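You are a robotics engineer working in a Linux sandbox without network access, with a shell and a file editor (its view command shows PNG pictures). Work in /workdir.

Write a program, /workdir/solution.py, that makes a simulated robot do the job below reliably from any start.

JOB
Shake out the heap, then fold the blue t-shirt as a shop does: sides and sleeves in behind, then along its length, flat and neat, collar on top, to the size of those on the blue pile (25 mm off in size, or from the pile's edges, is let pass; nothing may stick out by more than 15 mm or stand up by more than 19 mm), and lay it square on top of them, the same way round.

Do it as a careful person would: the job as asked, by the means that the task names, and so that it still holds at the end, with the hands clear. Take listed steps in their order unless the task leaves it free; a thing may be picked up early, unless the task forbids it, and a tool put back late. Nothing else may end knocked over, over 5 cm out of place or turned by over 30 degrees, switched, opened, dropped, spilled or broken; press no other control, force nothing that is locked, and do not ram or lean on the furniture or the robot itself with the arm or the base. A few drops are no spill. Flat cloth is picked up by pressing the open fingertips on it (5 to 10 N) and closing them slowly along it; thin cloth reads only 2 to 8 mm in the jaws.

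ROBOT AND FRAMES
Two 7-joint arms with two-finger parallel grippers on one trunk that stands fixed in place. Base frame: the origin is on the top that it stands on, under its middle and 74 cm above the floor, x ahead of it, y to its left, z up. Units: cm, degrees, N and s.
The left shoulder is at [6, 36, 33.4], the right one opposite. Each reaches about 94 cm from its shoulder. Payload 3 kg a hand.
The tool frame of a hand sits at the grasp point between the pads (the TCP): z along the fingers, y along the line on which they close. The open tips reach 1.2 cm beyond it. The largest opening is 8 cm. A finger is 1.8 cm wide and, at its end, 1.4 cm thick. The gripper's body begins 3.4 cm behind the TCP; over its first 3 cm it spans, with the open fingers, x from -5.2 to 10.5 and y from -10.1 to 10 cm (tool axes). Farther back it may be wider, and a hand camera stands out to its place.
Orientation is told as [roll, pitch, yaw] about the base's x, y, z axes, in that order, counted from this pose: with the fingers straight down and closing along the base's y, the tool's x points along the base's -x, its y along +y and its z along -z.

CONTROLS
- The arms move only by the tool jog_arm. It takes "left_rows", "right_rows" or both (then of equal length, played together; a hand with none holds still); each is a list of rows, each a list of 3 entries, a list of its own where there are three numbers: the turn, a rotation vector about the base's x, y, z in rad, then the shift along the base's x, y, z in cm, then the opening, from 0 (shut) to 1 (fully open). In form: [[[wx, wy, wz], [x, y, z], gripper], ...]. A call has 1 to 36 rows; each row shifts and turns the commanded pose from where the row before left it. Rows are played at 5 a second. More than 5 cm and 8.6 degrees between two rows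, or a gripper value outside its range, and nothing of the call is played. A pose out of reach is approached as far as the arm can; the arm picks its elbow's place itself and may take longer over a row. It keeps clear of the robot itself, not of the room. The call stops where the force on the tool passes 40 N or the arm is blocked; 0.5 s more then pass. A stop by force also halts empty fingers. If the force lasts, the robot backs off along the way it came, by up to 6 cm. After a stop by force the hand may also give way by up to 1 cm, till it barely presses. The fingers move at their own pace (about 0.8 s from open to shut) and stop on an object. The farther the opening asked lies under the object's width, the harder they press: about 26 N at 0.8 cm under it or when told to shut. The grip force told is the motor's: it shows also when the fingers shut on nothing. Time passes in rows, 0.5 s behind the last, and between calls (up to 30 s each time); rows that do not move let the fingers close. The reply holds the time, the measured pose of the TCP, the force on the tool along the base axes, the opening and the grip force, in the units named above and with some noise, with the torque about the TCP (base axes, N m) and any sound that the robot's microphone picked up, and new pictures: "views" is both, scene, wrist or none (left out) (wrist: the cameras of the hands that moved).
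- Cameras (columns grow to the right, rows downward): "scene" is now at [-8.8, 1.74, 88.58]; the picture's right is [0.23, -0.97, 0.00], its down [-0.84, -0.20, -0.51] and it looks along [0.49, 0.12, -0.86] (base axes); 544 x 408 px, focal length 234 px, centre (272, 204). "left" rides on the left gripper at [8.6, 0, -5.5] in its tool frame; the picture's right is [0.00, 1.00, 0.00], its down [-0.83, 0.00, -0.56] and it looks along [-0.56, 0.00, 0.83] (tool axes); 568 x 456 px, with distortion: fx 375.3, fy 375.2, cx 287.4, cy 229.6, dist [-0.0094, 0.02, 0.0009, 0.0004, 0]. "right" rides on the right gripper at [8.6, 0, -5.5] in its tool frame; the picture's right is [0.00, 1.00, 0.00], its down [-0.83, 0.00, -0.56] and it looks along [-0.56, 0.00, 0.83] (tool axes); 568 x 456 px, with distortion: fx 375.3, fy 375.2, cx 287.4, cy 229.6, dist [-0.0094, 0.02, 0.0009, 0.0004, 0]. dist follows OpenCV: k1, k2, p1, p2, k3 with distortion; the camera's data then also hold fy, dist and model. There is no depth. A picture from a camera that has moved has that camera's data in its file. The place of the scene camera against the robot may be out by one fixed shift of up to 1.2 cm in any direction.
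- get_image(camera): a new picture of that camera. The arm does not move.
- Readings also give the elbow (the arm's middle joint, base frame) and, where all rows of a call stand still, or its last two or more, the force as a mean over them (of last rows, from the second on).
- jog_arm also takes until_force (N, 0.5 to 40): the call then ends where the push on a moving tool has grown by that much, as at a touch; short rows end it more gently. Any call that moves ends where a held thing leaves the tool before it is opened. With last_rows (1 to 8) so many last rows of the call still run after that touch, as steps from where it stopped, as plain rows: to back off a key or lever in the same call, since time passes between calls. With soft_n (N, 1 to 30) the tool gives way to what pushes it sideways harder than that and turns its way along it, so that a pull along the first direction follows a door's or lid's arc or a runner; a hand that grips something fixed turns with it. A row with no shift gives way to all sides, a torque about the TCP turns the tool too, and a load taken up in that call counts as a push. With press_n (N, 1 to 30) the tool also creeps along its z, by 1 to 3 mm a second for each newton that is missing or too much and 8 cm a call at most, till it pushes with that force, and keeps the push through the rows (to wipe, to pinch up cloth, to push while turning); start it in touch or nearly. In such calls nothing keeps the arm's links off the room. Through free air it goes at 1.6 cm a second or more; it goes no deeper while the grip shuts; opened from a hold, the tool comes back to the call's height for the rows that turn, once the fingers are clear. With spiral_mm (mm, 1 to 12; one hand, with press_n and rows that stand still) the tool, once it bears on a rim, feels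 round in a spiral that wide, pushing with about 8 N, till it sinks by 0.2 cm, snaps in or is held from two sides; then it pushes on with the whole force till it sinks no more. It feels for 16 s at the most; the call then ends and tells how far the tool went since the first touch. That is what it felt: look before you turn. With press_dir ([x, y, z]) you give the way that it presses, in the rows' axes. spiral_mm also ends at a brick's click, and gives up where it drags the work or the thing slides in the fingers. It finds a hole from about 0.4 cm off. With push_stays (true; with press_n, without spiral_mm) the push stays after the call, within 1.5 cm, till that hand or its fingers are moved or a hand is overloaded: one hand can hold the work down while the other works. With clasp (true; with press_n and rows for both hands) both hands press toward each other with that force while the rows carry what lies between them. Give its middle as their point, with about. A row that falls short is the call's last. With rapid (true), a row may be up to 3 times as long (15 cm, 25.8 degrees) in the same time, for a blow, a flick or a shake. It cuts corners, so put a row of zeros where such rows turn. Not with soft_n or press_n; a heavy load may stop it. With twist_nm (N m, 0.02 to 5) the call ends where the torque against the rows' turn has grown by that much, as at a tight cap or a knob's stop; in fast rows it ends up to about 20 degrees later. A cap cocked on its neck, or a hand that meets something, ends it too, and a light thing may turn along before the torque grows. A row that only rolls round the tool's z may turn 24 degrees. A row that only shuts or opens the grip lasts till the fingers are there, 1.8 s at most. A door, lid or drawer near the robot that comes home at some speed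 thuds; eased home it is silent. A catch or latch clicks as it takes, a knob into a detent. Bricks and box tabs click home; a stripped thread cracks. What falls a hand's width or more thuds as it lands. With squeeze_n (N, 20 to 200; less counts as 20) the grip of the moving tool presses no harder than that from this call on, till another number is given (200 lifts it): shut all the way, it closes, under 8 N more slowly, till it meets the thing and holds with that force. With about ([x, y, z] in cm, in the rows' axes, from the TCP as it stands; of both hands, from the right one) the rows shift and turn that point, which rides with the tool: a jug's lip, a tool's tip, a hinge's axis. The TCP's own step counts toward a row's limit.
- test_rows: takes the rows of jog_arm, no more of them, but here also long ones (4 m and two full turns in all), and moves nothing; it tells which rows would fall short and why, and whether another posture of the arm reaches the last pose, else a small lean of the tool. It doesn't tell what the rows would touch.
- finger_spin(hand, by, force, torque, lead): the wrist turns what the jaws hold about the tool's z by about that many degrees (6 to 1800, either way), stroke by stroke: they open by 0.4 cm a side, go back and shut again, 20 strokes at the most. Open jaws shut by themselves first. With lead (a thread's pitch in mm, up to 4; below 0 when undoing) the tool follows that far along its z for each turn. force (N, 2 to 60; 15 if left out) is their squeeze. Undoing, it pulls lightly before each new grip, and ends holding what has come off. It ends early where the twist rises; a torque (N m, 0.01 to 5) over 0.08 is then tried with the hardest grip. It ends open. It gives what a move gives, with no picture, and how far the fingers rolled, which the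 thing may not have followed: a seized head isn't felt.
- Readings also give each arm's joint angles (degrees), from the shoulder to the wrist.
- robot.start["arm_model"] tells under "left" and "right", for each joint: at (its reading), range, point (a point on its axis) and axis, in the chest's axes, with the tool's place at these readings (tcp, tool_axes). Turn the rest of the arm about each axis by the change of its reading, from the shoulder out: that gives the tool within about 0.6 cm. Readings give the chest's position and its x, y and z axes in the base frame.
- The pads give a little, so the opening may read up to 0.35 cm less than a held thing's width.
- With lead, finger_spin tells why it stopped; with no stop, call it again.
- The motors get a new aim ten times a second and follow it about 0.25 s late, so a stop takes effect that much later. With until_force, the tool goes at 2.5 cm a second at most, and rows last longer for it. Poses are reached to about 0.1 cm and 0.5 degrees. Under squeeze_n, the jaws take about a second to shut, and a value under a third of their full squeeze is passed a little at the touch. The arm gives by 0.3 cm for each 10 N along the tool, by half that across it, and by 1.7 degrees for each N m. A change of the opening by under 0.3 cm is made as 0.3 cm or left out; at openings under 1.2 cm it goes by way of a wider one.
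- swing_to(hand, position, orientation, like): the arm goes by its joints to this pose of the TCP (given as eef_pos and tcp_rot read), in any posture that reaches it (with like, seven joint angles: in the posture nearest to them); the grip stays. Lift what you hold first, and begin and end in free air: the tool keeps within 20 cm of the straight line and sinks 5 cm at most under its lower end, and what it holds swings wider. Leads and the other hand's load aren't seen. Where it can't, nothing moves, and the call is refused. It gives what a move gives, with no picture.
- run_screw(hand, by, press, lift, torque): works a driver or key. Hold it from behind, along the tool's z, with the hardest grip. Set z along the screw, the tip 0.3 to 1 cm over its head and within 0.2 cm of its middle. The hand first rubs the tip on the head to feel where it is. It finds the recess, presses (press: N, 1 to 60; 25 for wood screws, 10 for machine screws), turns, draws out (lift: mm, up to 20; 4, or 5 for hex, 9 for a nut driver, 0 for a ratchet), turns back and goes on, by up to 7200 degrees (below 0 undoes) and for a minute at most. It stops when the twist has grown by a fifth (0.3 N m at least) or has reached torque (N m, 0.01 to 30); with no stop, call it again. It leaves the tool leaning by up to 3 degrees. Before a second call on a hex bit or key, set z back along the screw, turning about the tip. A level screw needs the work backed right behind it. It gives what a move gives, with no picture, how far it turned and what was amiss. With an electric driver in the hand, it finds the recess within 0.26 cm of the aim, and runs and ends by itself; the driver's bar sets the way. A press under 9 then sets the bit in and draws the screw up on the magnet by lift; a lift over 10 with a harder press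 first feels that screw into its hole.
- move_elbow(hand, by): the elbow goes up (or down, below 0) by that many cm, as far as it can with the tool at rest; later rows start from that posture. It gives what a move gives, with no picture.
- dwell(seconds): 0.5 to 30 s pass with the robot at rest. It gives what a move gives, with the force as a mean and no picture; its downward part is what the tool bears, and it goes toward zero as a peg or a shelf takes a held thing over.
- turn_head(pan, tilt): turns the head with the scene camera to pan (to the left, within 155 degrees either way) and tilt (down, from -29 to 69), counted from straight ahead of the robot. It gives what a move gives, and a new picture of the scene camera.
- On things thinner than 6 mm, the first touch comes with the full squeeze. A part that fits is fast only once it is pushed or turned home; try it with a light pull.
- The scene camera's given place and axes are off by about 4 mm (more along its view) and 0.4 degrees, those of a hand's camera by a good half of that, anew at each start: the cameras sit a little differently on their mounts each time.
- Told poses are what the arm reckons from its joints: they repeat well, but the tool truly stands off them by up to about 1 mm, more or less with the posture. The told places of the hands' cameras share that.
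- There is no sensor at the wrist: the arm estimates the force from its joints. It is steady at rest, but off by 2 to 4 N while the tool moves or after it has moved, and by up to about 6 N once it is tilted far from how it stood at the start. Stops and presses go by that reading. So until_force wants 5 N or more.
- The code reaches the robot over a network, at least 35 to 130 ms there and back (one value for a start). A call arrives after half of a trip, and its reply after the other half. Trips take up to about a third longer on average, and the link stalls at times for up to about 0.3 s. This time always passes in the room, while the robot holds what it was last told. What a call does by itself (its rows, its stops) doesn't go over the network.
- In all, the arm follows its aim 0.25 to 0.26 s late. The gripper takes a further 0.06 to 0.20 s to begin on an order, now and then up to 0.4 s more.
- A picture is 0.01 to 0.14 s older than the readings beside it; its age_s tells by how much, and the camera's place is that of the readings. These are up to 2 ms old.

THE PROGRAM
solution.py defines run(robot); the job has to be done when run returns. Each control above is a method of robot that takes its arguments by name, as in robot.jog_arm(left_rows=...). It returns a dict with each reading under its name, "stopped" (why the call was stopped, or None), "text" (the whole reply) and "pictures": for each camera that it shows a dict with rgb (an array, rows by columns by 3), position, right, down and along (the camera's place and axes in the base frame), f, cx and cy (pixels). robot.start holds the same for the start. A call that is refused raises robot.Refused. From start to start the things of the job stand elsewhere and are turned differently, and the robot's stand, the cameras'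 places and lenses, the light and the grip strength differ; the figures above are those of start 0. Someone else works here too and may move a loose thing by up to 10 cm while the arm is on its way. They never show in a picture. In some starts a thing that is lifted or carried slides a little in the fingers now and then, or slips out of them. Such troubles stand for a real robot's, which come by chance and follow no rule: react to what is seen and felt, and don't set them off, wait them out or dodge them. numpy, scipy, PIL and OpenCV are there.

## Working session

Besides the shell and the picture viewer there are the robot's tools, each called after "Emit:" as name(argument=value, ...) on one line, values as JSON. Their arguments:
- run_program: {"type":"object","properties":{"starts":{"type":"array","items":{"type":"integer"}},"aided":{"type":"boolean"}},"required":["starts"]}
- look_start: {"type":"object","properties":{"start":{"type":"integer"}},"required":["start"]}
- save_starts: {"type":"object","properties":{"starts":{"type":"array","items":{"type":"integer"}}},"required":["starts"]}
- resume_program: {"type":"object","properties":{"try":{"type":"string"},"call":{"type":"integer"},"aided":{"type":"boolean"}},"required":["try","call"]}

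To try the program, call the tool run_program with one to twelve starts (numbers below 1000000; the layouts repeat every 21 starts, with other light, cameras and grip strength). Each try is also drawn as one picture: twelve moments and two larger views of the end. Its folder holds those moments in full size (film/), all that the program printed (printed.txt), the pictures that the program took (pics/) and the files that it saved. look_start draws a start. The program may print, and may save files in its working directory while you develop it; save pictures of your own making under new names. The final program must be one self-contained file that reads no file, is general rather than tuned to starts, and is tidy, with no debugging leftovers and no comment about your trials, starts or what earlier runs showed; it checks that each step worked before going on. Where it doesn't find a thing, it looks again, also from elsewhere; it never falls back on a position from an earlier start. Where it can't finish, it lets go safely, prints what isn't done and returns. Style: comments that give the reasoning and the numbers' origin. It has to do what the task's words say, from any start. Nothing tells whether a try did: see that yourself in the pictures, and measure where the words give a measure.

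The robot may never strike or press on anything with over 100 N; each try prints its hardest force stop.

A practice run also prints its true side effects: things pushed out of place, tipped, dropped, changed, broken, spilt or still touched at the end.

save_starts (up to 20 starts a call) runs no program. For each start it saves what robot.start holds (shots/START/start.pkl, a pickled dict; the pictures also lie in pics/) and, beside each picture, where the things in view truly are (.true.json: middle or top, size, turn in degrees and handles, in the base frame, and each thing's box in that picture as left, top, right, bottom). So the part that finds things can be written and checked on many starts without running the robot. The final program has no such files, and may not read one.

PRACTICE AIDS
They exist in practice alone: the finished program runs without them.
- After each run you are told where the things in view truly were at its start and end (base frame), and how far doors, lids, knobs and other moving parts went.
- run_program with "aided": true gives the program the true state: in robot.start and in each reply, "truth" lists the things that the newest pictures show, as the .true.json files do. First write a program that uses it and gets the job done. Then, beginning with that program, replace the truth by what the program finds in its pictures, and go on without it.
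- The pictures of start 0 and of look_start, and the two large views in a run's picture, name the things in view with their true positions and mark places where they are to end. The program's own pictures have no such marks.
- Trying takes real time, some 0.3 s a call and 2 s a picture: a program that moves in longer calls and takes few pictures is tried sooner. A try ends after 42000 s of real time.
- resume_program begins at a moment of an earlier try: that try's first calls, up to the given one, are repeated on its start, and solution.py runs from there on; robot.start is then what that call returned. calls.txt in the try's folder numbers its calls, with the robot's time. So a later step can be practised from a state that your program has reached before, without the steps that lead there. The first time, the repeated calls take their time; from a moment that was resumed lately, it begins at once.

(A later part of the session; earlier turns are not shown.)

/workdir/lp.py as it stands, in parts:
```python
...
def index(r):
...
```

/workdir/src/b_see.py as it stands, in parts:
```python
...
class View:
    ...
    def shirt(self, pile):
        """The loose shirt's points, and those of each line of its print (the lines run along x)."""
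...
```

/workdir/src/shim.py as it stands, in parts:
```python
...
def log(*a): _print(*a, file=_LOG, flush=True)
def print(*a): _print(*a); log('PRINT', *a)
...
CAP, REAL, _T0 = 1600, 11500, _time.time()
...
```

```bash
cd /workdir; cat wd.py; python3 wd.py 024; python3 wd.py 023; python3 wd.py 022; head -20 runs/024_start1/calls.txt | cut -c1-200; grep -A12 -E "^146 " runs/024_start3/log.txt | cut -c1-260;  grep -A1 -E "^(149|150) " runs/024_start3/log.txt | cut -c1-300
```

```text
"""widths along strip / packet / stack: wd.py RUN..."""
import sys,re,glob,numpy as np
sys.path.insert(0,'t')
from util import load
from st import stage_pics
import core
from core import View,Rect,MAP,extent
np.set_printoptions(precision=1,suppress=True,linewidth=200)
def prof(pts,ang,ds,fromend=False):
    r=Rect((0,0),ang); q=r.local(pts); c=q[:,0].min(); out=[]
    for d in ds:
        try: out.append(extent(q,0,c+d))
        except Exception: out.append([np.nan]*2)
    return np.array(out),np.ptp(q[:,0])
if __name__=='__main__':
 for run in sys.argv[1:]:
  for d in sorted(glob.glob('runs/%s_start*'%run)):
    r=d[5:]
    try: P=stage_pics(r)
    except Exception as e: continue
    if not P['stack']: continue
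    L=open(d+'/log.txt').read()
    seg=L[:L.index('== check_stack')]; pile=[float(x) for x in re.findall(r'--> see_pile None \(Rect\(([-\d.]+) ([-\d.]+) a=([-\d.]+) ([\d.]+)x([\d.]+)',seg)[-1]]
    pile=Rect(pile[:2],*pile[2:])
    o=r[:3]+'/%-3s'%r[9:]
    for k,z,ds in (('strip',1,(6,10,20,33,50,64)),('packet',2,(6,10,20,30))):
        v=View(load(P[k]),z); t=v.things()
        t=[x for x in t if MAP[x].mean(0)[1]<20][0]
        e,ln=prof(MAP[t],90,ds); o+=' %s %s L%.1f'%(k,np.diff(e).ravel(),ln)
    v=View(load(P['stack']),6.3); t=max(v.things(),key=lambda t:(pile.outside(MAP[t])<0).sum()); q=pile.local(MAP[t])
    e=np.array([extent(q,0,a) for a in (-12,-6,4,14)])
    print(o,'| stack far',-e[:,0]-pile.width/2,'near',e[:,1]-pile.width/2,'ends',np.array([-q[:,0].min(),q[:,0].max()])-pile.length/2)
1 1.2 s turn_head
2 3.1 s jog_arm
3 6.6 s jog_arm
4 9.3 s jog_arm
5 10.8 s jog_arm
6 12.5 s jog_arm
7 17.5 s jog_arm
8 20.8 s jog_arm
9 23.2 s jog_arm
10 27.1 s jog_arm
11 30.1 s jog_arm
12 32.5 s jog_arm
13 36.0 s jog_arm
14 37.6 s jog_arm
15 40.0 s jog_arm
16 40.7 s jog_arm
17 43.3 s swing_to
18 46.7 s swing_to
19 49.9 s jog_arm
20 52.2 s jog_arm
146 jog_arm t=489.4 real=53 L [47.02, 18.45, 60.01] [-12, -20, -88] 0.41 F [-0.7, -2.1, -3.4] E [7, 35, 66] R [47.08, -24.39, 69.95] [9, -21, 89] 0.59 F [-0.7, 2.0, 0.0] E [10, -34, 66] 
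   pic scene 53274
   truth [[47.1, 18.0, 57.5], [45.1, 18.7, 18.8], [42.6, -21.0, 6.3], [47.1, -24.4, 69.2]] [43.2, -28.3, 34.8] 0.1 71.6 [[46.8, 20.3, 58.3], [44.5, 19.0, 19.8], [43.5, -31.6, 41.9], [49.1, -29.1, 63.6]] [46.3, -11.0, 41.2]
--> hold_up ('askew', np.float64(72.0), np.float64(-21.39120000000001)) {'left': (0, 2.6), 'right': (3, 0.8)}
== change_corner right (1, 0) 72.0 -21.39120000000001
147 jog_arm t=492.9 real=64 L [27.96, 17.46, 52.99] [-42, -9, -86] 0.41 F [-1.2, -1.2, -3.1] E [-2, 35, 65] R [27.96, -23.38, 53.05] [42, -9, 86] 0.55 F [1.0, 3.3, -0.7] E [-3, -28, 64] 
   pic scene 57930
   truth [[26.8, 17.7, 50.5], [17.2, 16.6, 12.7], [38.5, -16.4, 0.2], [27.5, -23.5, 52.4]] [21.2, -30.1, 19.0] 0.15 54.6 [[28.8, 18.4, 53.8], [17.3, 18.3, 13.6], [21.5, -31.2, 26.4], [29.4, -28.2, 48.7]] [26.5, -8.5, 27.5]
148 swing_to t=494.5 real=30 L [28.01, 17.46, 53.0] [-42, -9, -86] 0.41 F [-1.1, -1.4, -3.3] E [-2, 35, 65] R [28.0, -23.39, 53.0] [42, -9, 86] 0.55 F [0.0, 2.4, -0.1] E [-3, -36, 65] 
   truth [[26.9, 17.7, 50.5], [21.2, 18.4, 12.0], [38.5, -16.4, 0.2], [27.6, -23.5, 52.3]] [21.7, -30.0, 18.9] 0.14 54.6 [[21.7, 20.2, 14.1], [17.7, -28.1, 12.2], [26.1, -32.0, 25.3], [31.3, 17.6, 10.2]] [27.3, -8.4, 27.4]
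149 jog_arm t=496.6 real=36 L [28.0, 17.48, 52.99] [-42, -9, -86] 0.41 F [-0.4, -2.5, -4.0] E [-2, 35, 65] R [48.97, 0.05, 32.1] [-2, 14, 80] 7.96 F [-0.6, -0.4, 2.1] E [17, -29, 63] 
   pic right 64794
   truth [[26.9, 17.7, 50.5], [19.7, 21.1, 12.6], [41.6, 9.8, 0.3], [32.2, 12.1, 3.4]] [31.7, 2.6, 1.7] 0.12 54.6 [[31.9, 24.9, 10.7], [19.3, 22.5, 13.7], [24.8, -0.8, 0.7], [43.2, 12.1, 1.0]] [28.4, 15.4, 15.4]
149 jog_arm t=496.6 real=36 L [28.0, 17.48, 52.99] [-42, -9, -86] 0.41 F [-0.4, -2.5, -4.0] E [-2, 35, 65] R [48.97, 0.05, 32.1] [-2, 14, 80] 7.96 F [-0.6, -0.4, 2.1] E [17, -29, 63] 
   pic right 64794
--
150 jog_arm t=498.5 real=31 L [35.55, 12.46, 52.94] [-42, -9, -86] 0.41 F [-2.1, -1.3, -2.7] E [7, 34, 66] R [48.96, 0.07, 32.04] [-3, 14, 80] 7.96 F [0.8, -0.6, 0.9] E [17, -29, 63] 
   pic scene 61792Traceback (most recent call last):
  File "/workdir/wd.py", line 27, in <module>
    v=View(load(P[k]),z); t=v.things()
           ~~~~^^^^^^
  File "/workdir/util.py", line 24, in load
    c=json.load(open(p[:-4]+'.json')); c['rgb']=cv2.imread(p)[...,::-1].copy(); return c
                ~~~~^^^^^^^^^^^^^^^^
FileNotFoundError: [Errno 2] No such file or directory: 'runs/023_start25/pics/058_left.json'
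Traceback (most recent call last):
  File "/workdir/wd.py", line 27, in <module>
    v=View(load(P[k]),z); t=v.things()
           ~~~~^^^^^^
  File "/workdir/util.py", line 24, in load
    c=json.load(open(p[:-4]+'.json')); c['rgb']=cv2.imread(p)[...,::-1].copy(); return c
                ~~~~^^^^^^^^^^^^^^^^
FileNotFoundError: [Errno 2] No such file or directory: 'runs/022_start23/pics/062_left.json'
```

```bash
cd /workdir; awk '/^102 /,/^120 /' runs/024_start8/log.txt | grep -v -E "pic |^  +\[" | sed -E 's/ E \[[^]]*\]//g; s/real=[0-9]+ //' | cut -c1-190
```

```text
102 jog_arm t=326.2 L [47.09, 22.6, 60.0] [-12, -20, -88] 0.36 F [2.1, -2.3, 5.6] R [47.06, -28.65, 69.91] [8, -20, 89] 0.67 F [-0.6, 2.7, 0.0] 
   truth [[46.8, 24.2, 57.9], [45.2, 18.2, 16.9], [41.6, -20.0, 6.6], [47.1, -29.0, 69.1]] [49.7, -31.4, 34.1] 0.09 72.1 [[46.8, 24.2, 57.9], [46.8, 24.2, 57.9], [46.1, -34.8, 40.3], [48.5, 
--> hold_up ('side, front', np.float64(46.0), None) {'left': (0, 2.7), 'right': (3, 0.9)}
== lay_face_up
103 swing_to t=328.0 L [47.07, 22.61, 60.01] [-12, -20, -88] 0.36 F [1.9, -2.2, 5.4] R [47.07, -28.53, 69.9] [8, -21, 89] 0.67 F [-1.1, 3.6, -1.1] 
   truth [[46.7, 24.2, 57.9], [45.4, 18.4, 16.9], [42.0, -19.8, 6.6], [47.1, -28.9, 69.1]] [50.3, -31.3, 34.2] 0.09 72.1 [[46.7, 24.2, 57.9], [46.7, 24.2, 57.9], [46.6, -34.6, 40.3], [52.1, 
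104 jog_arm t=333.4 L [50.11, 22.11, 3.12] [-25, 0, -90] 0.36 F [0.8, -1.6, 4.7] R [54.49, -28.06, 3.11] [25, 0, 90] 0.65 F [-0.7, 1.6, 0.8] 
   truth [[49.5, 24.3, 1.7], [21.9, 18.3, 0.1], [8.7, -20.8, 0.2], [54.4, -28.7, 2.5]] [22.4, -31.3, 1.2] 0.53 8.4 [[49.5, 24.3, 1.7], [20.7, 20.0, 1.3], [9.1, -21.7, 1.1], [55.1, -31.4, 1.1
105 jog_arm t=336.1 L [53.06, 22.01, 15.03] [-25, 0, -90] 3.97 F [0.8, 0.8, 1.4] R [57.5, -28.1, 15.04] [25, 0, 90] 3.97 F [-0.3, -0.3, 0.9] 
   truth [[49.9, 15.9, 0.2], [22.6, 18.3, 0.2], [8.7, -20.8, 0.2], [55.9, -29.0, 0.8]] [22.3, -31.4, 1.1] 0.54 8.3 [[52.3, 16.6, 1.2], [22.5, 20.0, 1.8], [9.1, -21.7, 1.1], [54.9, -32.2, 0.3
== fold_sides
== fold_line
106 jog_arm t=338.4 L [42.94, 0.05, 51.06] [-9, 27, -5] 7.96 F [1.3, 0.6, 4.6] R [50.0, -38.09, 25.97] [10, 0, 90] 7.96 F [-0.1, 0.0, 0.4] 
   truth [[49.9, 15.9, 0.2], [22.6, 18.3, 0.2], [8.7, -20.8, 0.2], [55.9, -29.0, 0.8]] [22.3, -31.4, 1.1] 0.54 8.3 [[52.3, 16.6, 1.2], [22.5, 20.0, 1.8], [9.1, -21.7, 1.1], [54.9, -32.2, 0.3
--> fold_line {'left': array([43.8, 19.5]), 'right': array([ 35.5, -33. ])} 
107 jog_arm t=340.4 L [43.81, 16.51, 21.94] [0, 0, -90] 4.66 F [0.6, 1.4, 2.6] R [35.46, -31.36, 22.03] [10, 2, 90] 4.66 F [-0.1, 1.0, 0.6] 
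   truth [[49.9, 15.9, 0.2], [22.6, 18.3, 0.2], [8.7, -20.8, 0.2], [55.9, -29.0, 0.8]] [22.3, -31.4, 1.1] 0.54 8.3 [[52.3, 16.6, 1.2], [22.5, 20.0, 1.8], [9.1, -21.7, 1.1], [54.9, -32.2, 0.3
== pinch_through {'left': ([np.float64(43.8), np.float64(16.5), 1.2], array([[-0.,  1.,  0.],
== pinch {'left': ([np.float64(43.8), np.float64(16.5), 1.2], array([[-0.,  1.,  0.],
108 jog_arm t=341.6 L [43.9, 16.47, 8.18] [0, 0, -90] 4.66 F [1.6, -1.0, 2.8] R [35.55, -31.36, 8.58] [5, 33, 93] 4.66 F [0.5, 2.2, 0.7] 
   truth [[49.9, 15.9, 0.2], [22.6, 18.3, 0.2], [8.7, -20.8, 0.2], [55.9, -29.0, 0.8]] [22.3, -31.4, 1.1] 0.54 8.3 [[52.3, 16.6, 1.2], [22.5, 20.0, 1.8], [9.1, -21.7, 1.1], [54.9, -32.2, 0.3
109 jog_arm t=346.1 L [43.9, 16.5, 1.47] [0, 0, -90] 0.23 F [0.1, -2.1, 12.2] R [35.49, -31.39, 1.72] [0, 32, 90] 0.42 F [0.2, 1.4, 3.7] 
   truth [[49.1, 17.2, 0.2], [23.6, 18.5, 0.2], [8.7, -20.8, 0.2], [54.5, -30.4, 0.9]] [24.4, -32.2, 1.1] 0.52 8.1 [[50.7, 17.6, 1.8], [22.3, 18.6, 0.2], [8.2, -20.9, 1.0], [55.7, -30.4, 1.0
--> pinch None l [43.9 16.5  1.5] 0.23 12.2 r [ 35.5 -31.4   1.7] 0.42 3.7
110 jog_arm t=347.5 L [43.73, 16.52, 1.96] [0, 0, -90] 0.21 F [1.0, 0.6, 2.0] R [35.51, -31.41, 2.37] [0, 32, 90] 0.42 F [1.5, 1.6, -0.9] 
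   truth [[49.4, 17.2, 0.2], [23.6, 18.5, 0.2], [8.7, -20.8, 0.2], [54.6, -30.4, 0.9]] [24.4, -32.2, 1.1] 0.52 8.1 [[51.2, 17.5, 1.7], [22.2, 18.6, 0.2], [8.2, -20.9, 1.0], [55.7, -30.4, 1.0
111 jog_arm t=349.0 L [43.73, 16.52, 1.96] [0, 0, -90] 4.64 F [0.9, 0.6, 2.0] R [35.5, -31.42, 2.37] [0, 32, 90] 0.42 F [1.7, 1.5, -1.0] 
   truth [[50.4, 17.2, 0.2], [23.5, 18.5, 0.2], [8.7, -20.8, 0.2], [54.6, -30.4, 0.9]] [24.4, -32.2, 1.1] 0.52 8.1 [[51.4, 18.1, 0.2], [22.2, 18.6, 0.2], [8.2, -20.9, 1.0], [55.7, -30.4, 1.0
== pinch {'left': (array([43.8, 15. ,  1.2]), array([[-0.,  1.,  0.],
112 jog_arm t=350.3 L [43.81, 15.04, 8.22] [0, 0, -90] 6.45 F [1.7, -1.3, 2.5] R [35.5, -31.4, 2.37] [0, 32, 90] 0.42 F [1.4, 2.0, -0.8] 
   truth [[50.4, 17.2, 0.2], [23.5, 18.5, 0.2], [8.7, -20.8, 0.2], [54.6, -30.4, 0.9]] [24.4, -32.2, 1.1] 0.52 8.1 [[51.4, 18.1, 0.2], [22.2, 18.6, 0.2], [8.2, -20.9, 1.0], [55.7, -30.4, 1.0
113 jog_arm t=359.6 L [43.9, 14.92, 1.48] [0, 0, -90] 0.8 F [1.1, -1.9, 13.7] R [35.5, -31.41, 2.38] [0, 32, 90] 0.42 F [1.4, 2.0, -0.7] 
   truth [[49.5, 18.8, 0.2], [25.0, 18.8, 0.2], [8.7, -20.8, 0.2], [54.6, -30.4, 0.9]] [24.4, -32.2, 1.1] 0.51 8.1 [[50.3, 19.3, 1.1], [23.6, 18.9, 0.2], [8.2, -20.9, 1.0], [55.7, -30.4, 1.0
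--> pinch None l [43.9 14.9  1.5] 0.8 13.7
114 jog_arm t=361.1 L [43.85, 15.01, 1.94] [0, 0, -90] 0.4 F [0.8, -0.9, 4.7] R [35.5, -31.42, 2.37] [0, 32, 90] 0.42 F [1.3, 1.8, -0.9] 
   truth [[49.4, 19.1, 0.2], [25.0, 18.8, 0.2], [8.7, -20.8, 0.2], [54.6, -30.4, 0.9]] [24.4, -32.2, 1.1] 0.51 8.1 [[50.1, 19.6, 1.2], [23.6, 18.9, 0.2], [8.2, -20.9, 1.0], [55.7, -30.4, 1.0
--> pinch_through {'left': 1, 'right': 0} [0.4, 0.42]
115 jog_arm t=364.0 L [47.91, 16.64, 52.05] [-5, 0, -90] 0.4 F [3.1, -0.2, 1.9] R [47.9, -30.53, 52.06] [5, 0, 90] 0.42 F [-0.8, 0.7, -1.5] 
   truth [[46.8, 22.0, 44.7], [44.3, 22.6, 18.3], [40.4, -29.8, 9.1], [54.1, -28.8, 33.0]] [49.6, -29.3, 40.5] 0.17 53.9 [[44.3, 22.6, 18.3], [39.0, -28.8, 8.5], [54.5, -30.6, 36.3], [47.9, 
== widen 61.9
116 jog_arm t=367.8 L [47.88, 22.64, 52.05] [-5, 0, -90] 0.4 F [2.0, -5.1, 1.4] R [47.97, -36.57, 51.96] [5, 0, 90] 0.4 F [-0.9, 6.4, -1.4] stopped in row 15 (left hand): the force on the to
   truth [[50.0, 25.6, 43.8], [45.1, 23.9, 19.3], [41.2, -22.3, 9.4], [52.8, -25.1, 32.9]] [49.9, -37.3, 39.2] 0.16 53.5 [[49.9, 25.8, 45.1], [44.4, 24.0, 33.6], [46.5, -38.1, 47.4], [53.1, 
--> widen 59.21 
117 jog_arm t=372.6 L [53.21, 22.46, 2.3] [-30, 0, -90] 0.4 F [-0.4, 0.8, 4.3] R [53.06, -36.48, 2.32] [30, 0, 90] 0.36 F [-1.9, -1.0, 1.5] 
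   truth [[46.0, 27.6, 0.2], [36.4, 28.7, 0.2], [40.1, -22.4, 0.1], [33.5, -25.4, 1.0]] [40.8, -37.3, 0.2] 0.48 3.6 [[55.3, 25.5, 2.7], [28.9, 27.9, 1.3], [33.4, -39.8, 0.2], [52.2, -37.9, 1
PRINT flare 0.5
118 jog_arm t=375.0 L [58.12, 22.45, 14.44] [-30, 0, -90] 2.79 F [0.0, 2.1, 2.9] R [58.03, -36.45, 14.37] [30, 0, 90] 2.75 F [-0.1, -1.0, 0.2] 
   truth [[46.0, 27.6, 0.2], [36.4, 28.7, 0.2], [40.1, -22.3, 0.1], [33.5, -25.3, 1.0]] [40.7, -37.2, 0.2] 0.48 3.3 [[56.4, 26.2, 1.5], [28.9, 27.9, 1.3], [33.5, -39.8, 0.2], [53.3, -36.8, 1
== see_strip
119 jog_arm t=377.5 L [43.03, 0.03, 50.97] [-9, 27, -5] 8.0 F [0.6, 0.4, 2.4] R [50.02, -38.02, 26.04] [10, 0, 90] 8.0 F [-1.2, 0.5, 0.8] 
   truth [[46.0, 27.6, 0.2], [36.4, 28.7, 0.2], [40.1, -22.3, 0.1], [33.5, -25.3, 1.0]] [40.7, -37.2, 0.2] 0.48 3.3 [[56.4, 26.2, 1.5], [28.9, 27.9, 1.3], [33.5, -39.8, 0.2], [53.3, -36.8, 1
PRINT FLAW a corner sticks out at the side
PRINT Attempt 1 failed: a corner sticks out at the side
== withdraw
120 jog_arm t=378.5 L [43.13, 0.0, 50.91] [-9, 27, -5] 8.0 F [0.2, 0.2, 3.2] R [50.06, -37.99, 26.03] [10, 0, 90] 8.0 F [-0.6, 0.7, 0.1] 
```

```bash
cd /workdir; cat > flip.py <<'E'
import re,glob,ast,numpy as np
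for d in sorted(glob.glob('runs/02[0-4]_start*')):
    try: L=open(d+'/log.txt').read()
    except: continue
    for m in re.finditer(r'== lay_face_up',L):
        seg=L[m.start():]; 
        if '== fold_sides' not in seg: continue
        a=seg[:seg.index('== fold_sides')]
        tr=[ast.literal_eval(x) for x in re.findall(r'truth (\[\[.*?\]\])',a)]
        if len(tr)<2: continue
        hold=re.findall(r"--> hold_up \('(.*?)', (?:np.float64\()?([\d.]+).*?'left': \((\d), ([\d.]+)\)",L[:m.start()])
        span=re.findall(r'--> widen ([\d.]+)',L[:m.start()])[-1]
        hl=re.findall(r'\n\d+ jog_arm .*? L (\[.*?\]) \[.*?\] ([\d.]+)',a)
        fl=re.search(r"--> fold_line \{'left': array\(\[(.*?)\]",seg)
        pt=re.search(r"--> pinch_through (.*)",seg)
        out=re.search(r"(PRINT (Attempt.*|The shirt.*|CAP))",seg)
        ss=re.search(r"--> see_strip .*?x([\d.]+)\).*top_z ([\d.]+)",seg[:out.start()] if out else seg)
        print(d[5:8],d[14:].ljust(3),[h[0][:4] for h in hold[-3:]],hold[-1][1:],span[:4],'op',hl[-2][1],'H0',tr[-2][0],tr[-1][0],'dy %.1f'%(tr[-1][0][1]-tr[-2][0][1]),fl and fl.group(1),pt and re.sub("'left': |'right': ",'',pt.group(1)),ss and ss.groups(),out and out.group(2)[:50].replace('Attempt','A'))
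E
python3 flip.py
```

```text
020 0   ['diag', 'side'] ('42.0', '0', '0.7') 57.0 op 0.41 H0 [52.8, 24.3, 2.6] [59.2, 20.2, 1.1] dy -4.1 48.8, 20.5 0 [0.35, 0.32] ('26.0', '3.1') The shirt lies folded on the pile.
020 11  ['diag', 'side'] ('41.5', '0', '1.7') 56.7 op 0.38 H0 [52.9, 25.5, 2.6] [58.0, 24.3, 1.3] dy -1.2 47., 23. 0 [0.35, 0.26] ('26.0', '2.7') The shirt lies folded on the pile.
020 12  ['diag', 'side'] ('43.0', '0', '0.8') 58.0 op 0.39 H0 [52.8, 24.5, 2.6] [59.3, 21.8, -0.5] dy -2.7 48.5, 20.  0 [0.35, 0.25] ('28.0', '3.5') The shirt lies folded on the pile.
020 14  ['diag', 'side'] ('43.0', '0', '1.4') 58.4 op 0.39 H0 [52.5, 24.6, 2.0] [56.0, 24.2, 1.8] dy -0.4 47.5, 22.  0 [0.41, 0.24] ('27.3', '3.2') The shirt lies folded on the pile.
020 15  ['diag', 'side'] ('41.0', '0', '1.7') 57.6 op 0.38 H0 [52.5, 25.1, 2.0] [56.1, 24.2, 1.8] dy -0.9 47.5, 22.  0 [0.38, 0.22] ('26.5', '3.4') The shirt lies folded on the pile.
020 17  ['diag', 'side'] ('40.0', '0', '1.9') 57.6 op 0.39 H0 [52.5, 25.4, 2.0] [54.0, 25.4, 1.9] dy 0.0 46.5, 23.5 0 [0.35, 0.31] ('28.0', '4.1') CAP
020 18  ['slee', 'diag', 'side'] ('37.0', '0', '2.0') 51.0 op 0.4 H0 [52.5, 22.4, 1.7] [51.2, 21.3, 1.3] dy -1.1 46. , 15.8 1 [0.58, 0.32] None A 1 failed: the hem was not caught by both l
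020 19  ['diag', 'side'] ('42.5', '0', '2.0') 54.0 op 0.39 H0 [52.7, 24.3, 2.3] [55.7, 23.4, 2.0] dy -0.9 48. , 21.5 0 [0.31, 0.32] ('26.8', '3.7') The shirt lies folded on the pile.
020 20  ['diag', 'side'] ('46.0', '0', '2.1') 60.1 op 0.37 H0 [52.3, 25.1, 1.6] [57.7, 23.0, 2.0] dy -2.1 48.8, 23.2 0 [0.37, 0.27] ('26.8', '4.3') The shirt lies folded on the pile.
020 3   ['diag', 'side'] ('48.0', '0', '1.1') 59.0 op 0.41 H0 [52.7, 24.4, 2.4] [56.0, 23.2, 1.5] dy -1.2 46.5, 23.  0 [0.37, 0.3] ('27.0', '4.1') The shirt lies folded on the pile.
020 6   ['slee', 'diag', 'side'] ('40.5', '0', '1.6') 56.0 op 0.3 H0 [52.4, 24.3, 1.8] [58.0, 23.4, 0.5] dy -0.9 47.3, 19.2 1 [0.38, 0.57] ('26.0', '2.6') The shirt lies folded on the pile.
020 9   ['slee', 'diag', 'side'] ('38.5', '0', '1.8') 50.2 op 0.42 H0 [53.1, 22.5, 2.5] [64.3, 17.9, -0.3] dy -4.6 49. , 16.8 0 [0.36, 0.32] None A 1 failed: the hem was not caught by both l
021 12  ['diag', 'side'] ('45.5', '0', '3.0') 54.3 op 0.41 H0 [52.8, 25.6, 2.4] [52.8, 17.7, 0.2] dy -7.9 48.3, 20.5 {0, 0} [0.35, 0.32] ('25.0', '2.5') CAP
021 13  ['slee', 'diag', 'side'] ('48.0', '0', '2.0') 55.0 op 0.38 H0 [53.0, 25.1, 3.1] [57.9, 19.5, 0.2] dy -5.6 48., 20. {0, 0} [0.35, 0.32] ('25.5', '2.9') CAP
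021 14  ['diag', 'side'] ('43.5', '0', '2.9') 55.9 op 0.36 H0 [53.0, 26.2, 2.4] [54.9, 25.9, 0.7] dy -0.3 43.5, 22.  {0, 0} [0.33, 0.31] ('23.3', '3.1') CAP
021 17  ['diag', 'side'] ('43.0', '0', '1.2') 55.4 op 0.39 H0 [52.6, 24.1, 2.3] [54.4, 24.2, 0.2] dy 0.1 44.5, 22.  {0, 0} [0.39, 0.31] None A 1 failed: the hem was not caught by both l
021 19  ['diag', 'side'] ('44.5', '0', '1.8') 56.0 op 0.41 H0 [52.6, 24.8, 2.1] [53.7, 24.5, 0.2] dy -0.3 44.8, 22.8 {0, 0} [0.37, 0.27] ('25.8', '3.2') CAP
021 20  ['diag', 'side'] ('44.5', '0', '2.3') 54.5 op 0.37 H0 [52.6, 24.9, 2.2] [52.5, 20.6, 0.2] dy -4.3 47.3, 21.8 {0, 0} [0.37, 0.27] ('24.3', '2.5') The shirt lies folded on the pile.
021 3   ['diag', 'side'] ('46.0', '0', '2.0') 57.7 op 0.44 H0 [52.9, 25.6, 2.6] [53.3, 25.6, 0.2] dy 0.0 43.3, 23.5 {0, 0} [0.37, 0.44] ('23.3', '2.8') CAP
021 6   ['slee', 'diag', 'side'] ('47.5', '0', '0.7') 56.1 op 0.27 H0 [53.1, 24.3, 3.1] [57.9, 14.9, 0.1] dy -9.4 47. , 16.2 {0, 0} [0.42, 0.34] ('26.0', '3.6') CAP
022 23  ['slee', 'diag', 'side'] ('43.0', '0', '3.7') 51.4 op 0.49 H0 [52.0, 23.9, 0.8] [54.0, 24.4, 0.2] dy 0.5 44.2, 21.2 {0, 0} [0.36, 0.32] ('27.0', '2.8') The shirt lies folded on the pile.
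022 25  ['diag', 'othe', 'side'] ('43.0', '0', '4.6') 60.0 op 0.43 H0 [49.8, 26.3, 1.6] [48.9, 24.8, 1.2] dy -1.5 45. , 26.8 {0, 0} [0.41, 0.36] ('26.5', '2.6') The shirt lies folded on the pile.
022 26  ['slee', 'diag', 'side'] ('45.0', '0', '3.5') 53.0 op 0.41 H0 [53.9, 25.4, 2.6] [53.9, 25.5, 0.2] dy 0.1 43.2, 21.5 {0, 0} [0.34, 0.34] ('26.3', '2.7') The shirt lies folded on the pile.
022 28  ['slee', 'diag', 'side'] ('42.5', '0', '3.6') 50.2 op 0.46 H0 [51.8, 22.6, 0.4] [52.4, 23.8, 0.2] dy 1.2 44.7, 21.2 {0, 0} [0.41, 0.55] ('28.5', '4.3') The shirt lies folded on the pile.
022 30  ['slee', 'diag', 'side'] ('46.5', '0', '3.1') 56.1 op 0.41 H0 [52.8, 26.6, 2.7] [51.9, 16.7, 0.2] dy -9.9 47.5, 20.8 {0, 0} [0.33, 0.44] ('27.5', '3.3') The shirt lies folded on the pile.
022 32  ['slee', 'diag', 'side'] ('45.0', '0', '3.0') 54.9 op 0.4 H0 [52.2, 25.0, 0.9] [53.2, 25.6, 0.2] dy 0.6 44.2, 22.8 {0, 0} [0.38, 0.33] ('26.5', '2.4') The shirt lies folded on the pile.
022 36  ['slee', 'diag', 'side'] ('45.5', '0', '2.5') 55.7 op 0.42 H0 [52.7, 25.7, 2.4] [55.2, 24.9, 0.4] dy -0.8 44.7, 23.8 {0, 0} [0.36, 0.36] ('26.8', '2.3') The shirt lies folded on the pile.
022 37  ['diag', 'othe', 'side'] ('40.0', '0', '4.3') 56.8 op 0.51 H0 [51.5, 27.9, 2.3] [52.1, 28.2, 1.5] dy 0.3 45. , 25.5 {0, 0} [0.34, 0.53] ('26.8', '3.0') The shirt lies folded on the pile.
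022 39  ['slee', 'diag', 'side'] ('46.5', '0', '2.9') 55.1 op 0.55 H0 [52.8, 25.5, 1.4] [52.0, 15.6, 0.2] dy -9.9 46.5, 20.2 {0, 0} [0.29, 0.3] ('25.5', '2.6') The shirt lies folded on the pile.
023 0   ['slee', 'diag', 'side'] ('45.0', '0', '1.8') 54.5 op 0.35 H0 [49.6, 24.0, 2.0] [53.0, 18.8, 0.2] dy -5.2 42. , 18.5 {0, 0} [0.38, 0.2] ('26.0', '4.7') A 1 failed: stopped in row 13 (left hand): t
023 12  ['slee', 'diag', 'side'] ('46.5', '0', '2.8') 57.8 op 0.39 H0 [50.2, 26.2, 1.5] [50.3, 21.7, 0.2] dy -4.5 43.8, 22.8 {0, 0} [0.37, 0.3] ('25.5', '2.5') A 1 failed: the right hand has no cloth
023 12  ['side', 'diag', 'side'] ('46.5', '0', '3.2') 54.0 op 0.39 H0 [50.3, 25.8, 3.1] [53.2, 23.5, 0.2] dy -2.3 43.3, 22.5 {0, 0} [0.37, 0.32] ('25.5', '2.3') CAP
023 14  ['slee', 'diag', 'side'] ('45.5', '0', '2.8') 55.2 op 0.33 H0 [49.3, 25.1, 1.2] [51.1, 25.9, 0.2] dy 0.8 40.8, 23.2 {0, 0} [0.33, 0.34] ('24.8', '2.4') A 1 failed: the left hand has no cloth
023 14  ['slee', 'diag', 'side'] ('45.5', '0', '2.3') 55.4 op 0.43 H0 [49.8, 25.5, 2.3] [51.5, 25.4, 0.2] dy -0.1 41. , 22.8 {0, 0} [0.33, 0.33] ('25.3', '2.5') CAP
023 19  ['slee', 'diag', 'side'] ('44.0', '0', '2.8') 54.5 op 0.44 H0 [49.1, 24.7, 1.2] [52.0, 20.5, 0.4] dy -4.2 43.5, 21.  {0, 0} [0.36, 0.31] None A 1 failed: the right hand has no cloth
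023 25  ['slee', 'diag', 'side'] ('44.0', '0', '3.0') 53.7 op 0.41 H0 [49.0, 24.1, 0.8] [49.5, 21.7, 0.2] dy -2.4 42.8, 20.5 {0, 0} [0.34, 0.36] ('24.8', '2.8') The shirt lies folded on the pile.
023 27  ['slee', 'diag', 'side'] ('43.0', '0', '4.2') 52.6 op 0.44 H0 [49.4, 26.1, 2.5] [49.1, 26.2, 0.2] dy 0.1 41.5, 24.  {0, 0} [0.44, 0.31] None A 1 failed: a corner sticks out at the side
023 29  ['slee', 'diag', 'side'] ('46.5', '0', '2.5') 55.3 op 0.4 H0 [49.5, 25.4, 1.9] [52.6, 22.6, 0.2] dy -2.8 43.8, 22.  {0, 0} [0.32, 0.28] ('25.0', '3.4') A 1 failed: the shirt sticks out over the pi
023 3   ['slee', 'diag', 'side'] ('48.0', '0', '2.4') 56.1 op 0.41 H0 [50.0, 26.0, 2.2] [51.7, 25.0, 0.2] dy -1.0 42., 23. {1, 0} [0.41, 0.33] None A 1 failed: forced
023 3   ['slee', 'diag', 'side'] ('47.0', '0', '2.0') 53.9 op 0.37 H0 [49.6, 24.4, 2.1] [52.0, 20.7, 0.2] dy -3.7 43. , 20.5 {0, 0} [0.37, 0.33] ('24.5', '3.1') The shirt lies folded on the pile.
023 31  ['slee', 'diag', 'side'] ('44.0', '0', '2.9') 50.0 op 0.47 H0 [49.4, 21.5, 0.4] [50.3, 22.4, 0.2] dy 0.9 43. , 21.5 {0, 0} [0.43, 0.34] ('24.8', '3.0') The shirt lies folded on the pile.
023 34  ['slee', 'diag', 'side'] ('45.5', '0', '2.6') 55.5 op 0.39 H0 [49.1, 24.9, 1.1] [50.5, 21.4, 0.2] dy -3.5 43.3, 22.  {0, 0} [0.34, 0.32] ('25.3', '2.3') The shirt lies folded on the pile.
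023 37  ['slee', 'diag', 'side'] ('47.0', '0', '2.9') 55.5 op 0.39 H0 [49.1, 25.2, 1.1] [50.8, 25.3, 0.2] dy 0.1 41. , 23.2 {0, 0} [0.43, 0.26] ('23.8', '2.6') The shirt lies folded on the pile.
024 0   ['slee', 'diag', 'side'] ('45.0', '0', '2.9') 54.4 op 0.41 H0 [49.1, 24.5, 0.9] [51.6, 18.8, 0.2] dy -5.7 43.3, 19.8 {0, 0} [0.35, 0.35] None A 1 failed: forced
024 0   ['side', 'aske', 'side'] ('38.5', '0', '2.9') 50.8 op 0.64 H0 [48.5, 21.7, 0.5] [47.6, 19.5, 0.2] dy -2.2 42.8, 21.8 {0, 0} [0.32, 0.35] None A 2 failed: the hem was not caught by both l
024 0   ['side', 'diag', 'side'] ('45.0', '0', '2.6') 50.4 op 0.49 H0 [49.5, 22.9, 1.8] [49.9, 23.5, 0.2] dy 0.6 41., 20. None None CAP
024 1   ['slee', 'diag', 'side'] ('48.0', '0', '2.4') 55.8 op 0.36 H0 [49.5, 25.6, 1.9] [51.3, 20.1, 0.2] dy -5.5 43.3, 21.2 {0, 0} [0.29, 0.32] ('25.0', '2.8') The shirt lies folded on the pile.
024 14  ['slee', 'diag', 'side'] ('46.5', '0', '2.8') 56.1 op 0.42 H0 [49.5, 25.8, 1.7] [54.2, 17.7, 0.2] dy -8.1 43.8, 19.8 {0, 0} [0.35, 0.3] ('24.0', '2.7') A 1 failed: the left hand has no cloth
024 14  ['slee', 'diag', 'side'] ('44.0', '0', '3.0') 57.4 op 0.43 H0 [49.3, 26.0, 1.2] [51.5, 25.7, 0.2] dy -0.3 42. , 23.8 {0, 0} [0.34, 0.33] ('25.5', '2.6') The shirt lies folded on the pile.
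024 19  ['slee', 'diag', 'side'] ('43.0', '0', '2.5') 49.5 op 0.49 H0 [49.6, 22.4, 1.6] [49.9, 23.0, 0.2] dy 0.6 41.8, 22.  {0, 0} [0.32, 0.36] None A 1 failed: the right hand has no cloth
024 2   ['aske', 'aske', 'side'] ('41.5', '0', '1.6') 57.7 op 0.4 H0 [50.5, 25.2, 3.8] [51.5, 23.8, 1.4] dy -1.4 42.3, 19.5 {0, 0} [0.34, 0.42] None A 1 failed: the print does not lie as on the
024 2   ['aske', 'aske', 'side'] ('37.0', '2', '1.1') 50.7 op 0.49 H0 [54.0, -16.2, 3.3] [54.7, -17.8, 1.5] dy -1.6 44.8, 21.5 {0, 0} [0.53, 0.33] None A 2 failed: the hem was not caught by both l
024 3   ['diag', 'diag', 'side'] ('46.5', '0', '2.4') 54.1 op 0.37 H0 [49.6, 24.6, 2.1] [51.2, 23.0, 0.3] dy -1.6 42.3, 21.2 {0, 0} [0.37, 0.33] None A 1 failed: forced
024 4   ['aske', 'side'] ('41.0', '0', '1.5') 56.1 op 0.48 H0 [50.5, 24.8, 3.8] [52.2, 18.7, 0.2] dy -6.1 45. , 23.2 {0, 0} [0.28, 0.4] None A 1 failed: the shirt is not as wide as the 
024 4   ['side', 'diag', 'side'] ('46.0', '0', '3.5') 52.2 op 0.48 H0 [49.0, 24.9, 2.7] [50.2, 24.4, 0.2] dy -0.5 41.5, 21.  {0, 0} [0.34, 0.4] ('23.8', '2.3') CAP
024 6   ['slee', 'diag', 'side'] ('46.0', '0', '2.4') 53.3 op 0.3 H0 [49.2, 23.8, 1.5] [50.8, 20.4, 0.2] dy -3.4 42.3, 19.8 {0, 0} [0.34, 0.34] ('25.3', '2.7') The shirt lies folded on the pile.
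024 7   ['side', 'diag', 'side'] ('43.0', '0', '3.1') 53.5 op 0.47 H0 [48.7, 25.1, 2.3] [50.8, 25.5, 0.2] dy 0.4 42.5, 22.2 {0, 0} [0.38, 0.28] ('24.5', '2.8') CAP
024 8   ['slee', 'diag', 'side'] ('46.0', '0', '2.7') 53.1 op 0.36 H0 [49.5, 24.3, 1.7] [49.9, 15.9, 0.2] dy -8.4 43.8, 19.5 {1, 0} [0.4, 0.42] None A 1 failed: a corner sticks out at the side
024 8   ['side', 'aske', 'side'] ('39.5', '0', '2.1') 57.0 op 0.4 H0 [49.3, 22.1, 1.8] [48.4, 21.4, 0.2] dy -0.7 43. , 24.8 {0, 0} [0.27, 0.34] None A 2 failed: the shirt is not as wide as the 
024 9   ['side', 'diag', 'side'] ('44.5', '0', '3.6') 51.2 op 0.42 H0 [49.8, 24.6, 2.6] [49.6, 24.4, 0.2] dy -0.2 41., 22. {0, 1} [0.36, 0.42] ('25.8', '2.8') The shirt lies folded on the pile.
```

View /workdir/runs/024_start6/film.png

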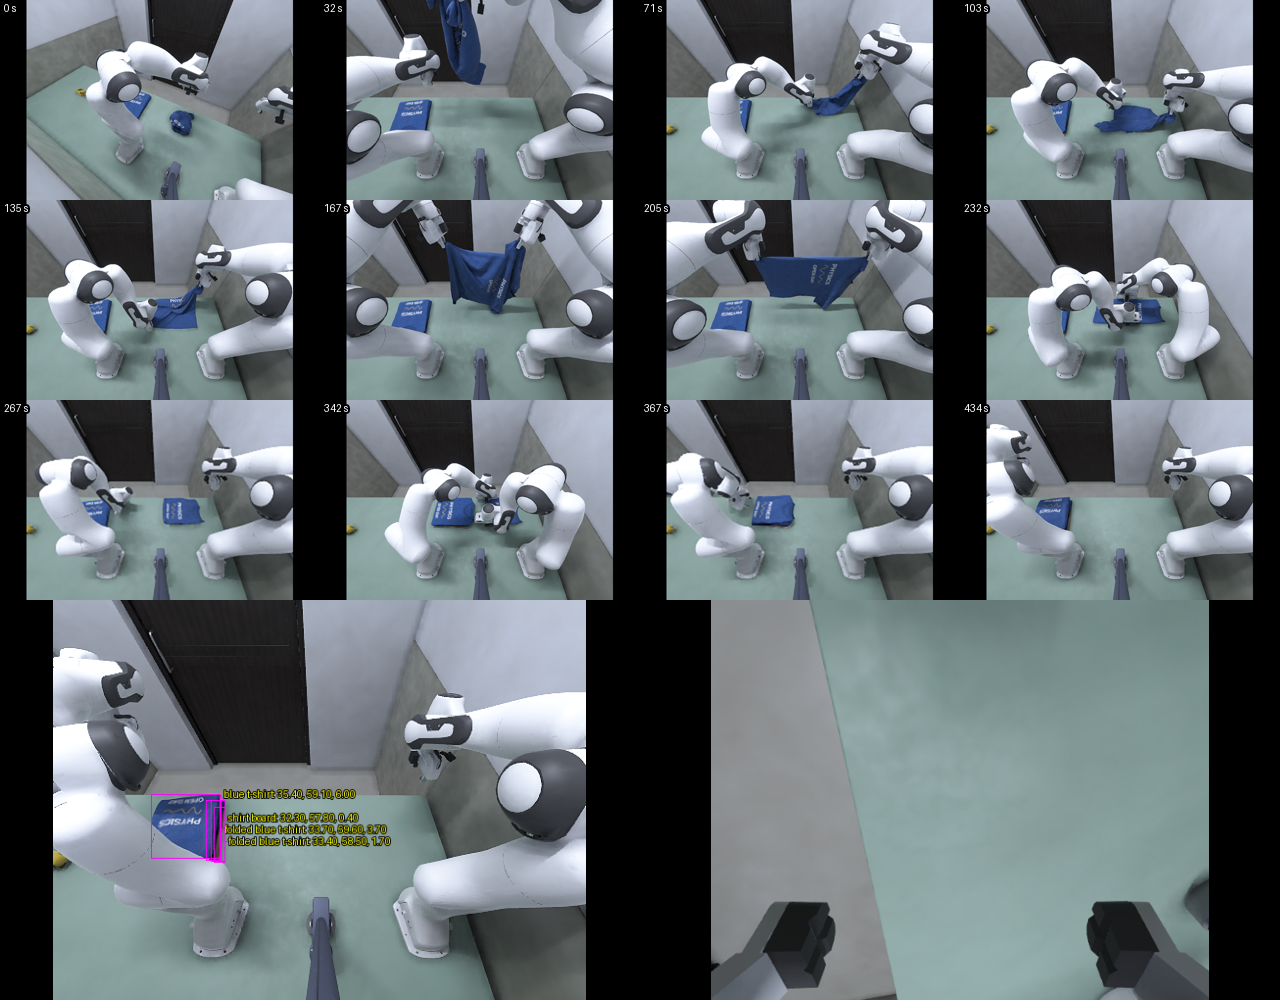

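```bash
cd /workdir; for d in runs/02[1-4]_start*; do s=$(grep -E "^--> (see_strip|see_packet|check_stack|return_pile)" $d/log.txt | sed -E 's/--> (see_|check_|return_)//; s/\(?Rect\([^)]* ([0-9.]+x[0-9.]+)\)/\1/; s/, array.*\)\) / /; s/None//g; s/top_z//' | tr '\n' '|'); case "$s" in *stack*) echo "$d $s";; esac; done; cat t/dry_s.py; cat t/sub.py
```

```text
runs/021_start12 strip 34.5x25.0 (' 2.5', )|packet 0.0x26.7  4.5|packet 0.0x26.7  4.5|stack  [' 8.1', 'top_z 8.1', 'top_z 8.1']|
runs/021_start20 strip 34.6x24.3 (' 2.5', )|packet 0.0x26.0  4.6|packet 0.0x26.0  4.6|stack  [' 8.5', 'top_z 8.5', 'top_z 8.4']|pile  (' 8.4', )|
runs/022_start23 strip 35.7x27.0 (' 2.8', )|packet 0.0x29.4  4.6|packet 0.0x29.4  4.6|stack  (' 7.9', )|pile  (' 7.9', )|
runs/022_start25 strip 35.8x26.5 (' 2.6', )|packet 0.0x27.9  4.2|packet 0.0x27.8  4.2|stack  (' 8.6', )|pile  (' 8.7', )|
runs/022_start26 strip 35.3x26.3 (' 2.7', )|packet 0.0x28.5  4.1|packet 0.0x28.5  4.1|stack  (' 8.6', )|pile  (' 8.5', )|
runs/022_start28 strip 35.6x28.5 (' 4.3', )|packet 0.0x30.3  4.2|packet 0.0x30.2  4.2|stack  (' 9.3', )|pile  (' 9.4', )|
runs/022_start30 strip 35.6x27.5 (' 3.3', )|packet 0.0x28.8  4.7|packet 0.0x28.8  4.7|stack  (' 8.0', )|pile  (' 8.0', )|
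runs/022_start32 strip 35.0x26.5 (' 2.4', )|packet 0.0x27.6  4.0|packet 0.0x27.6  4.0|stack  (' 8.6', )|pile  (' 8.6', )|
runs/022_start36 strip 35.9x26.8 (' 2.3', )|packet 0.0x28.0  4.0|packet 0.0x27.9  4.0|stack  (' 7.9', )|pile  (' 7.9', )|
runs/022_start37 strip 35.7x26.8 (' 3.0', )|packet 0.0x29.7  4.4|packet 0.0x29.6  4.4|stack  (' 8.3', )|pile  (' 8.1', )|
runs/022_start39 strip 35.5x25.5 (' 2.6', )|packet 0.0x27.6  4.6|packet 0.0x27.7  4.6|stack  (' 8.2', )|pile  (' 8.2', )|
runs/023_start25 strip 35.8x24.8  2.8|packet 0.0x26.6  4.6|packet 0.0x26.7  4.6|stack   8.3|pile  (' 8.3', )|
runs/023_start3 strip 35.7x24.5  3.1|packet 0.0x26.2  4.0|packet 0.0x26.4  4.0|stack   7.9|pile  (' 7.9', )|
runs/023_start31 strip 35.4x24.8  3.0|packet 0.0x26.5  4.5|packet 0.0x26.5  4.5|stack   8.2|pile  (' 8.1', )|
runs/023_start34 strip 35.9x25.3  2.3|packet 0.0x26.9  4.3|packet 0.0x26.9  4.3|stack   8.2|pile  (' 8.2', )|
runs/023_start37 strip 35.5x23.8  2.6|packet 0.0x25.4  4.6|packet 0.0x25.4  4.6|stack   8.4|pile  (' 8.4', )|
runs/024_start1 strip 35.5x25.0  2.8|packet 0.0x25.8  4.7|packet 0.0x26.0  4.7|stack   8.3|pile  (' 8.4', )|
runs/024_start14 strip 35.3x24.0  2.7|strip 35.3x25.5  2.6|packet 0.0x27.0  4.7|packet 0.0x27.0  4.7|stack   8.4|pile  (' 8.4', )|
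runs/024_start6 strip 35.7x25.3  2.7|packet 0.0x26.5  4.5|packet 0.0x26.5  4.5|stack   8.3|pile  (' 8.3', )|
runs/024_start9 strip 35.7x25.8  2.8|packet 0.0x26.9  4.0|packet 0.0x26.9  4.0|stack   8.1|pile  (' 8.0', )|
import sys,time,pickle,copy; sys.path.insert(0,'/workdir')
import numpy as np, cv2, solution as core
from solution import both,Rect,MAP,heading,HANDS
from mock import Mock
np.set_printoptions(precision=1,suppress=True,linewidth=200)
Rect.__repr__=lambda s:'Rect(%.1f %.1f a=%.1f %.1fx%.1f)'%(*s.centre,s.angle,s.length,s.width)
W={'shirt':None,'ink':None,'pile':None,'hangs':[]}
def disc(c,r): return np.linalg.norm(MAP-c,axis=2)<r
def box(r): return r.outside(MAP)<0
def spike(a,b,w=8):
    a,b=np.array(a,float),np.array(b,float); r=Rect(a,heading(b-a)); q=r.local(MAP); L=np.linalg.norm(b-a)
    return (q[...,0]>0)&(np.abs(q[...,1])<w*(1-q[...,0]/L))
def fake(picture,points):
    p=W['pile']; cloth=box(p); ink=box(Rect(p.at(8,0),p.angle,13,15))
    if W['shirt'] is not None: cloth=cloth|W['shirt']
    if W['ink'] is not None: ink=ink|W['ink']
    return cloth,ink
core.cloth_and_ink=fake
def before(name,f):
    g=getattr(core,name)
    def w(bot,*a,**k):
        if not QUIET: print('==',name,a if name in('push','take_lowest','change_corner') else '')
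        m.stage=name; f(bot,*a,**k); return g(bot,*a,**k)
    setattr(core,name,w)
def after(name,f):
    g=getattr(core,name)
    def w(bot,*a,**k):
        r=g(bot,*a,**k); f(bot,*a,**k); return r
    setattr(core,name,w)
def S(shirt,ink=None): W['shirt'],W['ink']=shirt,ink
before('pick_up',lambda b:S(disc((43,10),9)|spike((43,10),TIP)))
before('take_lowest',lambda b,h:S(spike((46,-25),(47,3)) if h=='right' else spike((46,10),(48,-20))))
before('change_corner',lambda b,h,t,d,y:S(disc((40,0),12)|spike((40,0),(50,y) if y is not None else (52,13) if t[0]>0 else (24,-9) if h=='right' else (31,13))))
before('hold_up',lambda b:W.update(now=W['hangs'].pop(0)))
before('lay_face_up',lambda b:0)
before("fold_sides",lambda b:S(box(Rect((38.5,-6),90,58,30)),box(Rect((27,-10),90,2.5,14))))
before('see_strip',lambda b:S(box(Rect((40,-8),90,68,25)),box(Rect((40,-16),90,13,15))))
before('fold_length',lambda b,t:0)
before('see_packet',lambda b,t:S(box(Rect((40,-18.3),90,33.5,27))))
before('draw_onto_pile',lambda b,t,p:0)
before('check_stack',lambda b,p:S(None))
before('clear_pile',lambda b:S(box(Rect((42,-8),90,30,25))) if BESIDE else 0)
BESIDE=0
FAIL=[]
def chk(b,p):
    if FAIL: FAIL.pop(); raise core.Failed('forced')
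before('check_stack',chk)
before('slide_pile',lambda b,p:0)
def pushed(b,f):
    p=b.pile; W['pile']=p.moved(p.centre+RNG.normal(0,NOISE,2),p.angle+RNG.normal(0,3*NOISE)); print('   push',f,'->',W['pile'])
after('slide_pile',pushed)
H={'diagonal':(78,[2,8,16,43,43,42,39,37,31,22],0),'mirrored':(78,[2,8,16,43,43,42,39,37,31,22][::-1],0),'sleeves':(68,[6,11,50,50,50,49,49,48,48,5],.04),'sleeves-':(68,[6,11,50,50,50,49,49,48,48,5],0),'side':(58,[40,41,43,46,47,49,52,67,64,54],.04),'side-':(58,[40,41,43,46,47,49,52,67,64,54],0),'other':(45,[60]*10,0),'askew':(70,[5,15,25,28,20,26,21,15,10,5],0),'askew2':(74,[5,15,25,38,40,46,31,15,10,5],0),'askewR':(66,[5,15,20,20,20,20,21,25,33,25],0),'askewL':(74,[5,15,38,30,25,20,21,15,10,5],0),'wound':(43,[40,41,43,46,47,49,52,67,64,54],.04),'short':(68,[26]*10,0),'tangled':(68,[20]*10,0),'left':(58,[54,64,67,52,49,47,46,43,41,40],0)}
_widen=core.widen
core.widen=lambda b,span,**k:_widen(b,min(span,H[W['now']][0]) if span>70 else span,**k)
HEM=[36]
def outline(bot):
    if m.stage=='fold_sides': return np.full(101,float(HEM[0])),0
    s,d,i=H[W['now']]; return np.array(d,float)[np.minimum(np.arange(101)//10,9)],i
core.hanging_outline=outline
FL=[]
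core.flare=lambda b:FL.pop(0) if FL else 0
class M(Mock):
    def jog_arm(s,**k):
        import io,contextlib
        f=io.StringIO()
        with contextlib.redirect_stdout(f): r=Mock.jog_arm(s,**k)
        for l in f.getvalue().splitlines(): print(s.stage if QUIET else '',l)
        return r
def go(home,hangs,shot=0,tip=(29,17),quiet=True,noise=0,seed=0):
    global m,QUIET,TIP,NOISE,RNG
    QUIET,TIP,NOISE,RNG=quiet,tip,noise,np.random.default_rng(seed)
    W.update(pile=Rect(*home,35.2,27.5),hangs=list(hangs),shirt=None,ink=None)
    m=M(pickle.load(open('/workdir/shots/%d/start.pkl'%shot,'rb')),quiet); m.stage='start'
    t=time.process_time(); core.run(m); print('  home',home,'end',W['pile'],'t=%.0f cpu=%.0f'%(m.t,time.process_time()-t))
if __name__=='__main__':
    go(((35.1,51.9),1.7),['diagonal','side'],quiet=False)
def sub(f,a,b):
    f='/workdir/src/'+{'a':'a_robot.py','b':'b_see.py','c':'c_pile.py','d':'d_cloth.py'}.get(f,f)
    s=open(f).read(); assert s.count(a)==1,(f,a,s.count(a)); open(f,'w').write(s.replace(a,b))
```

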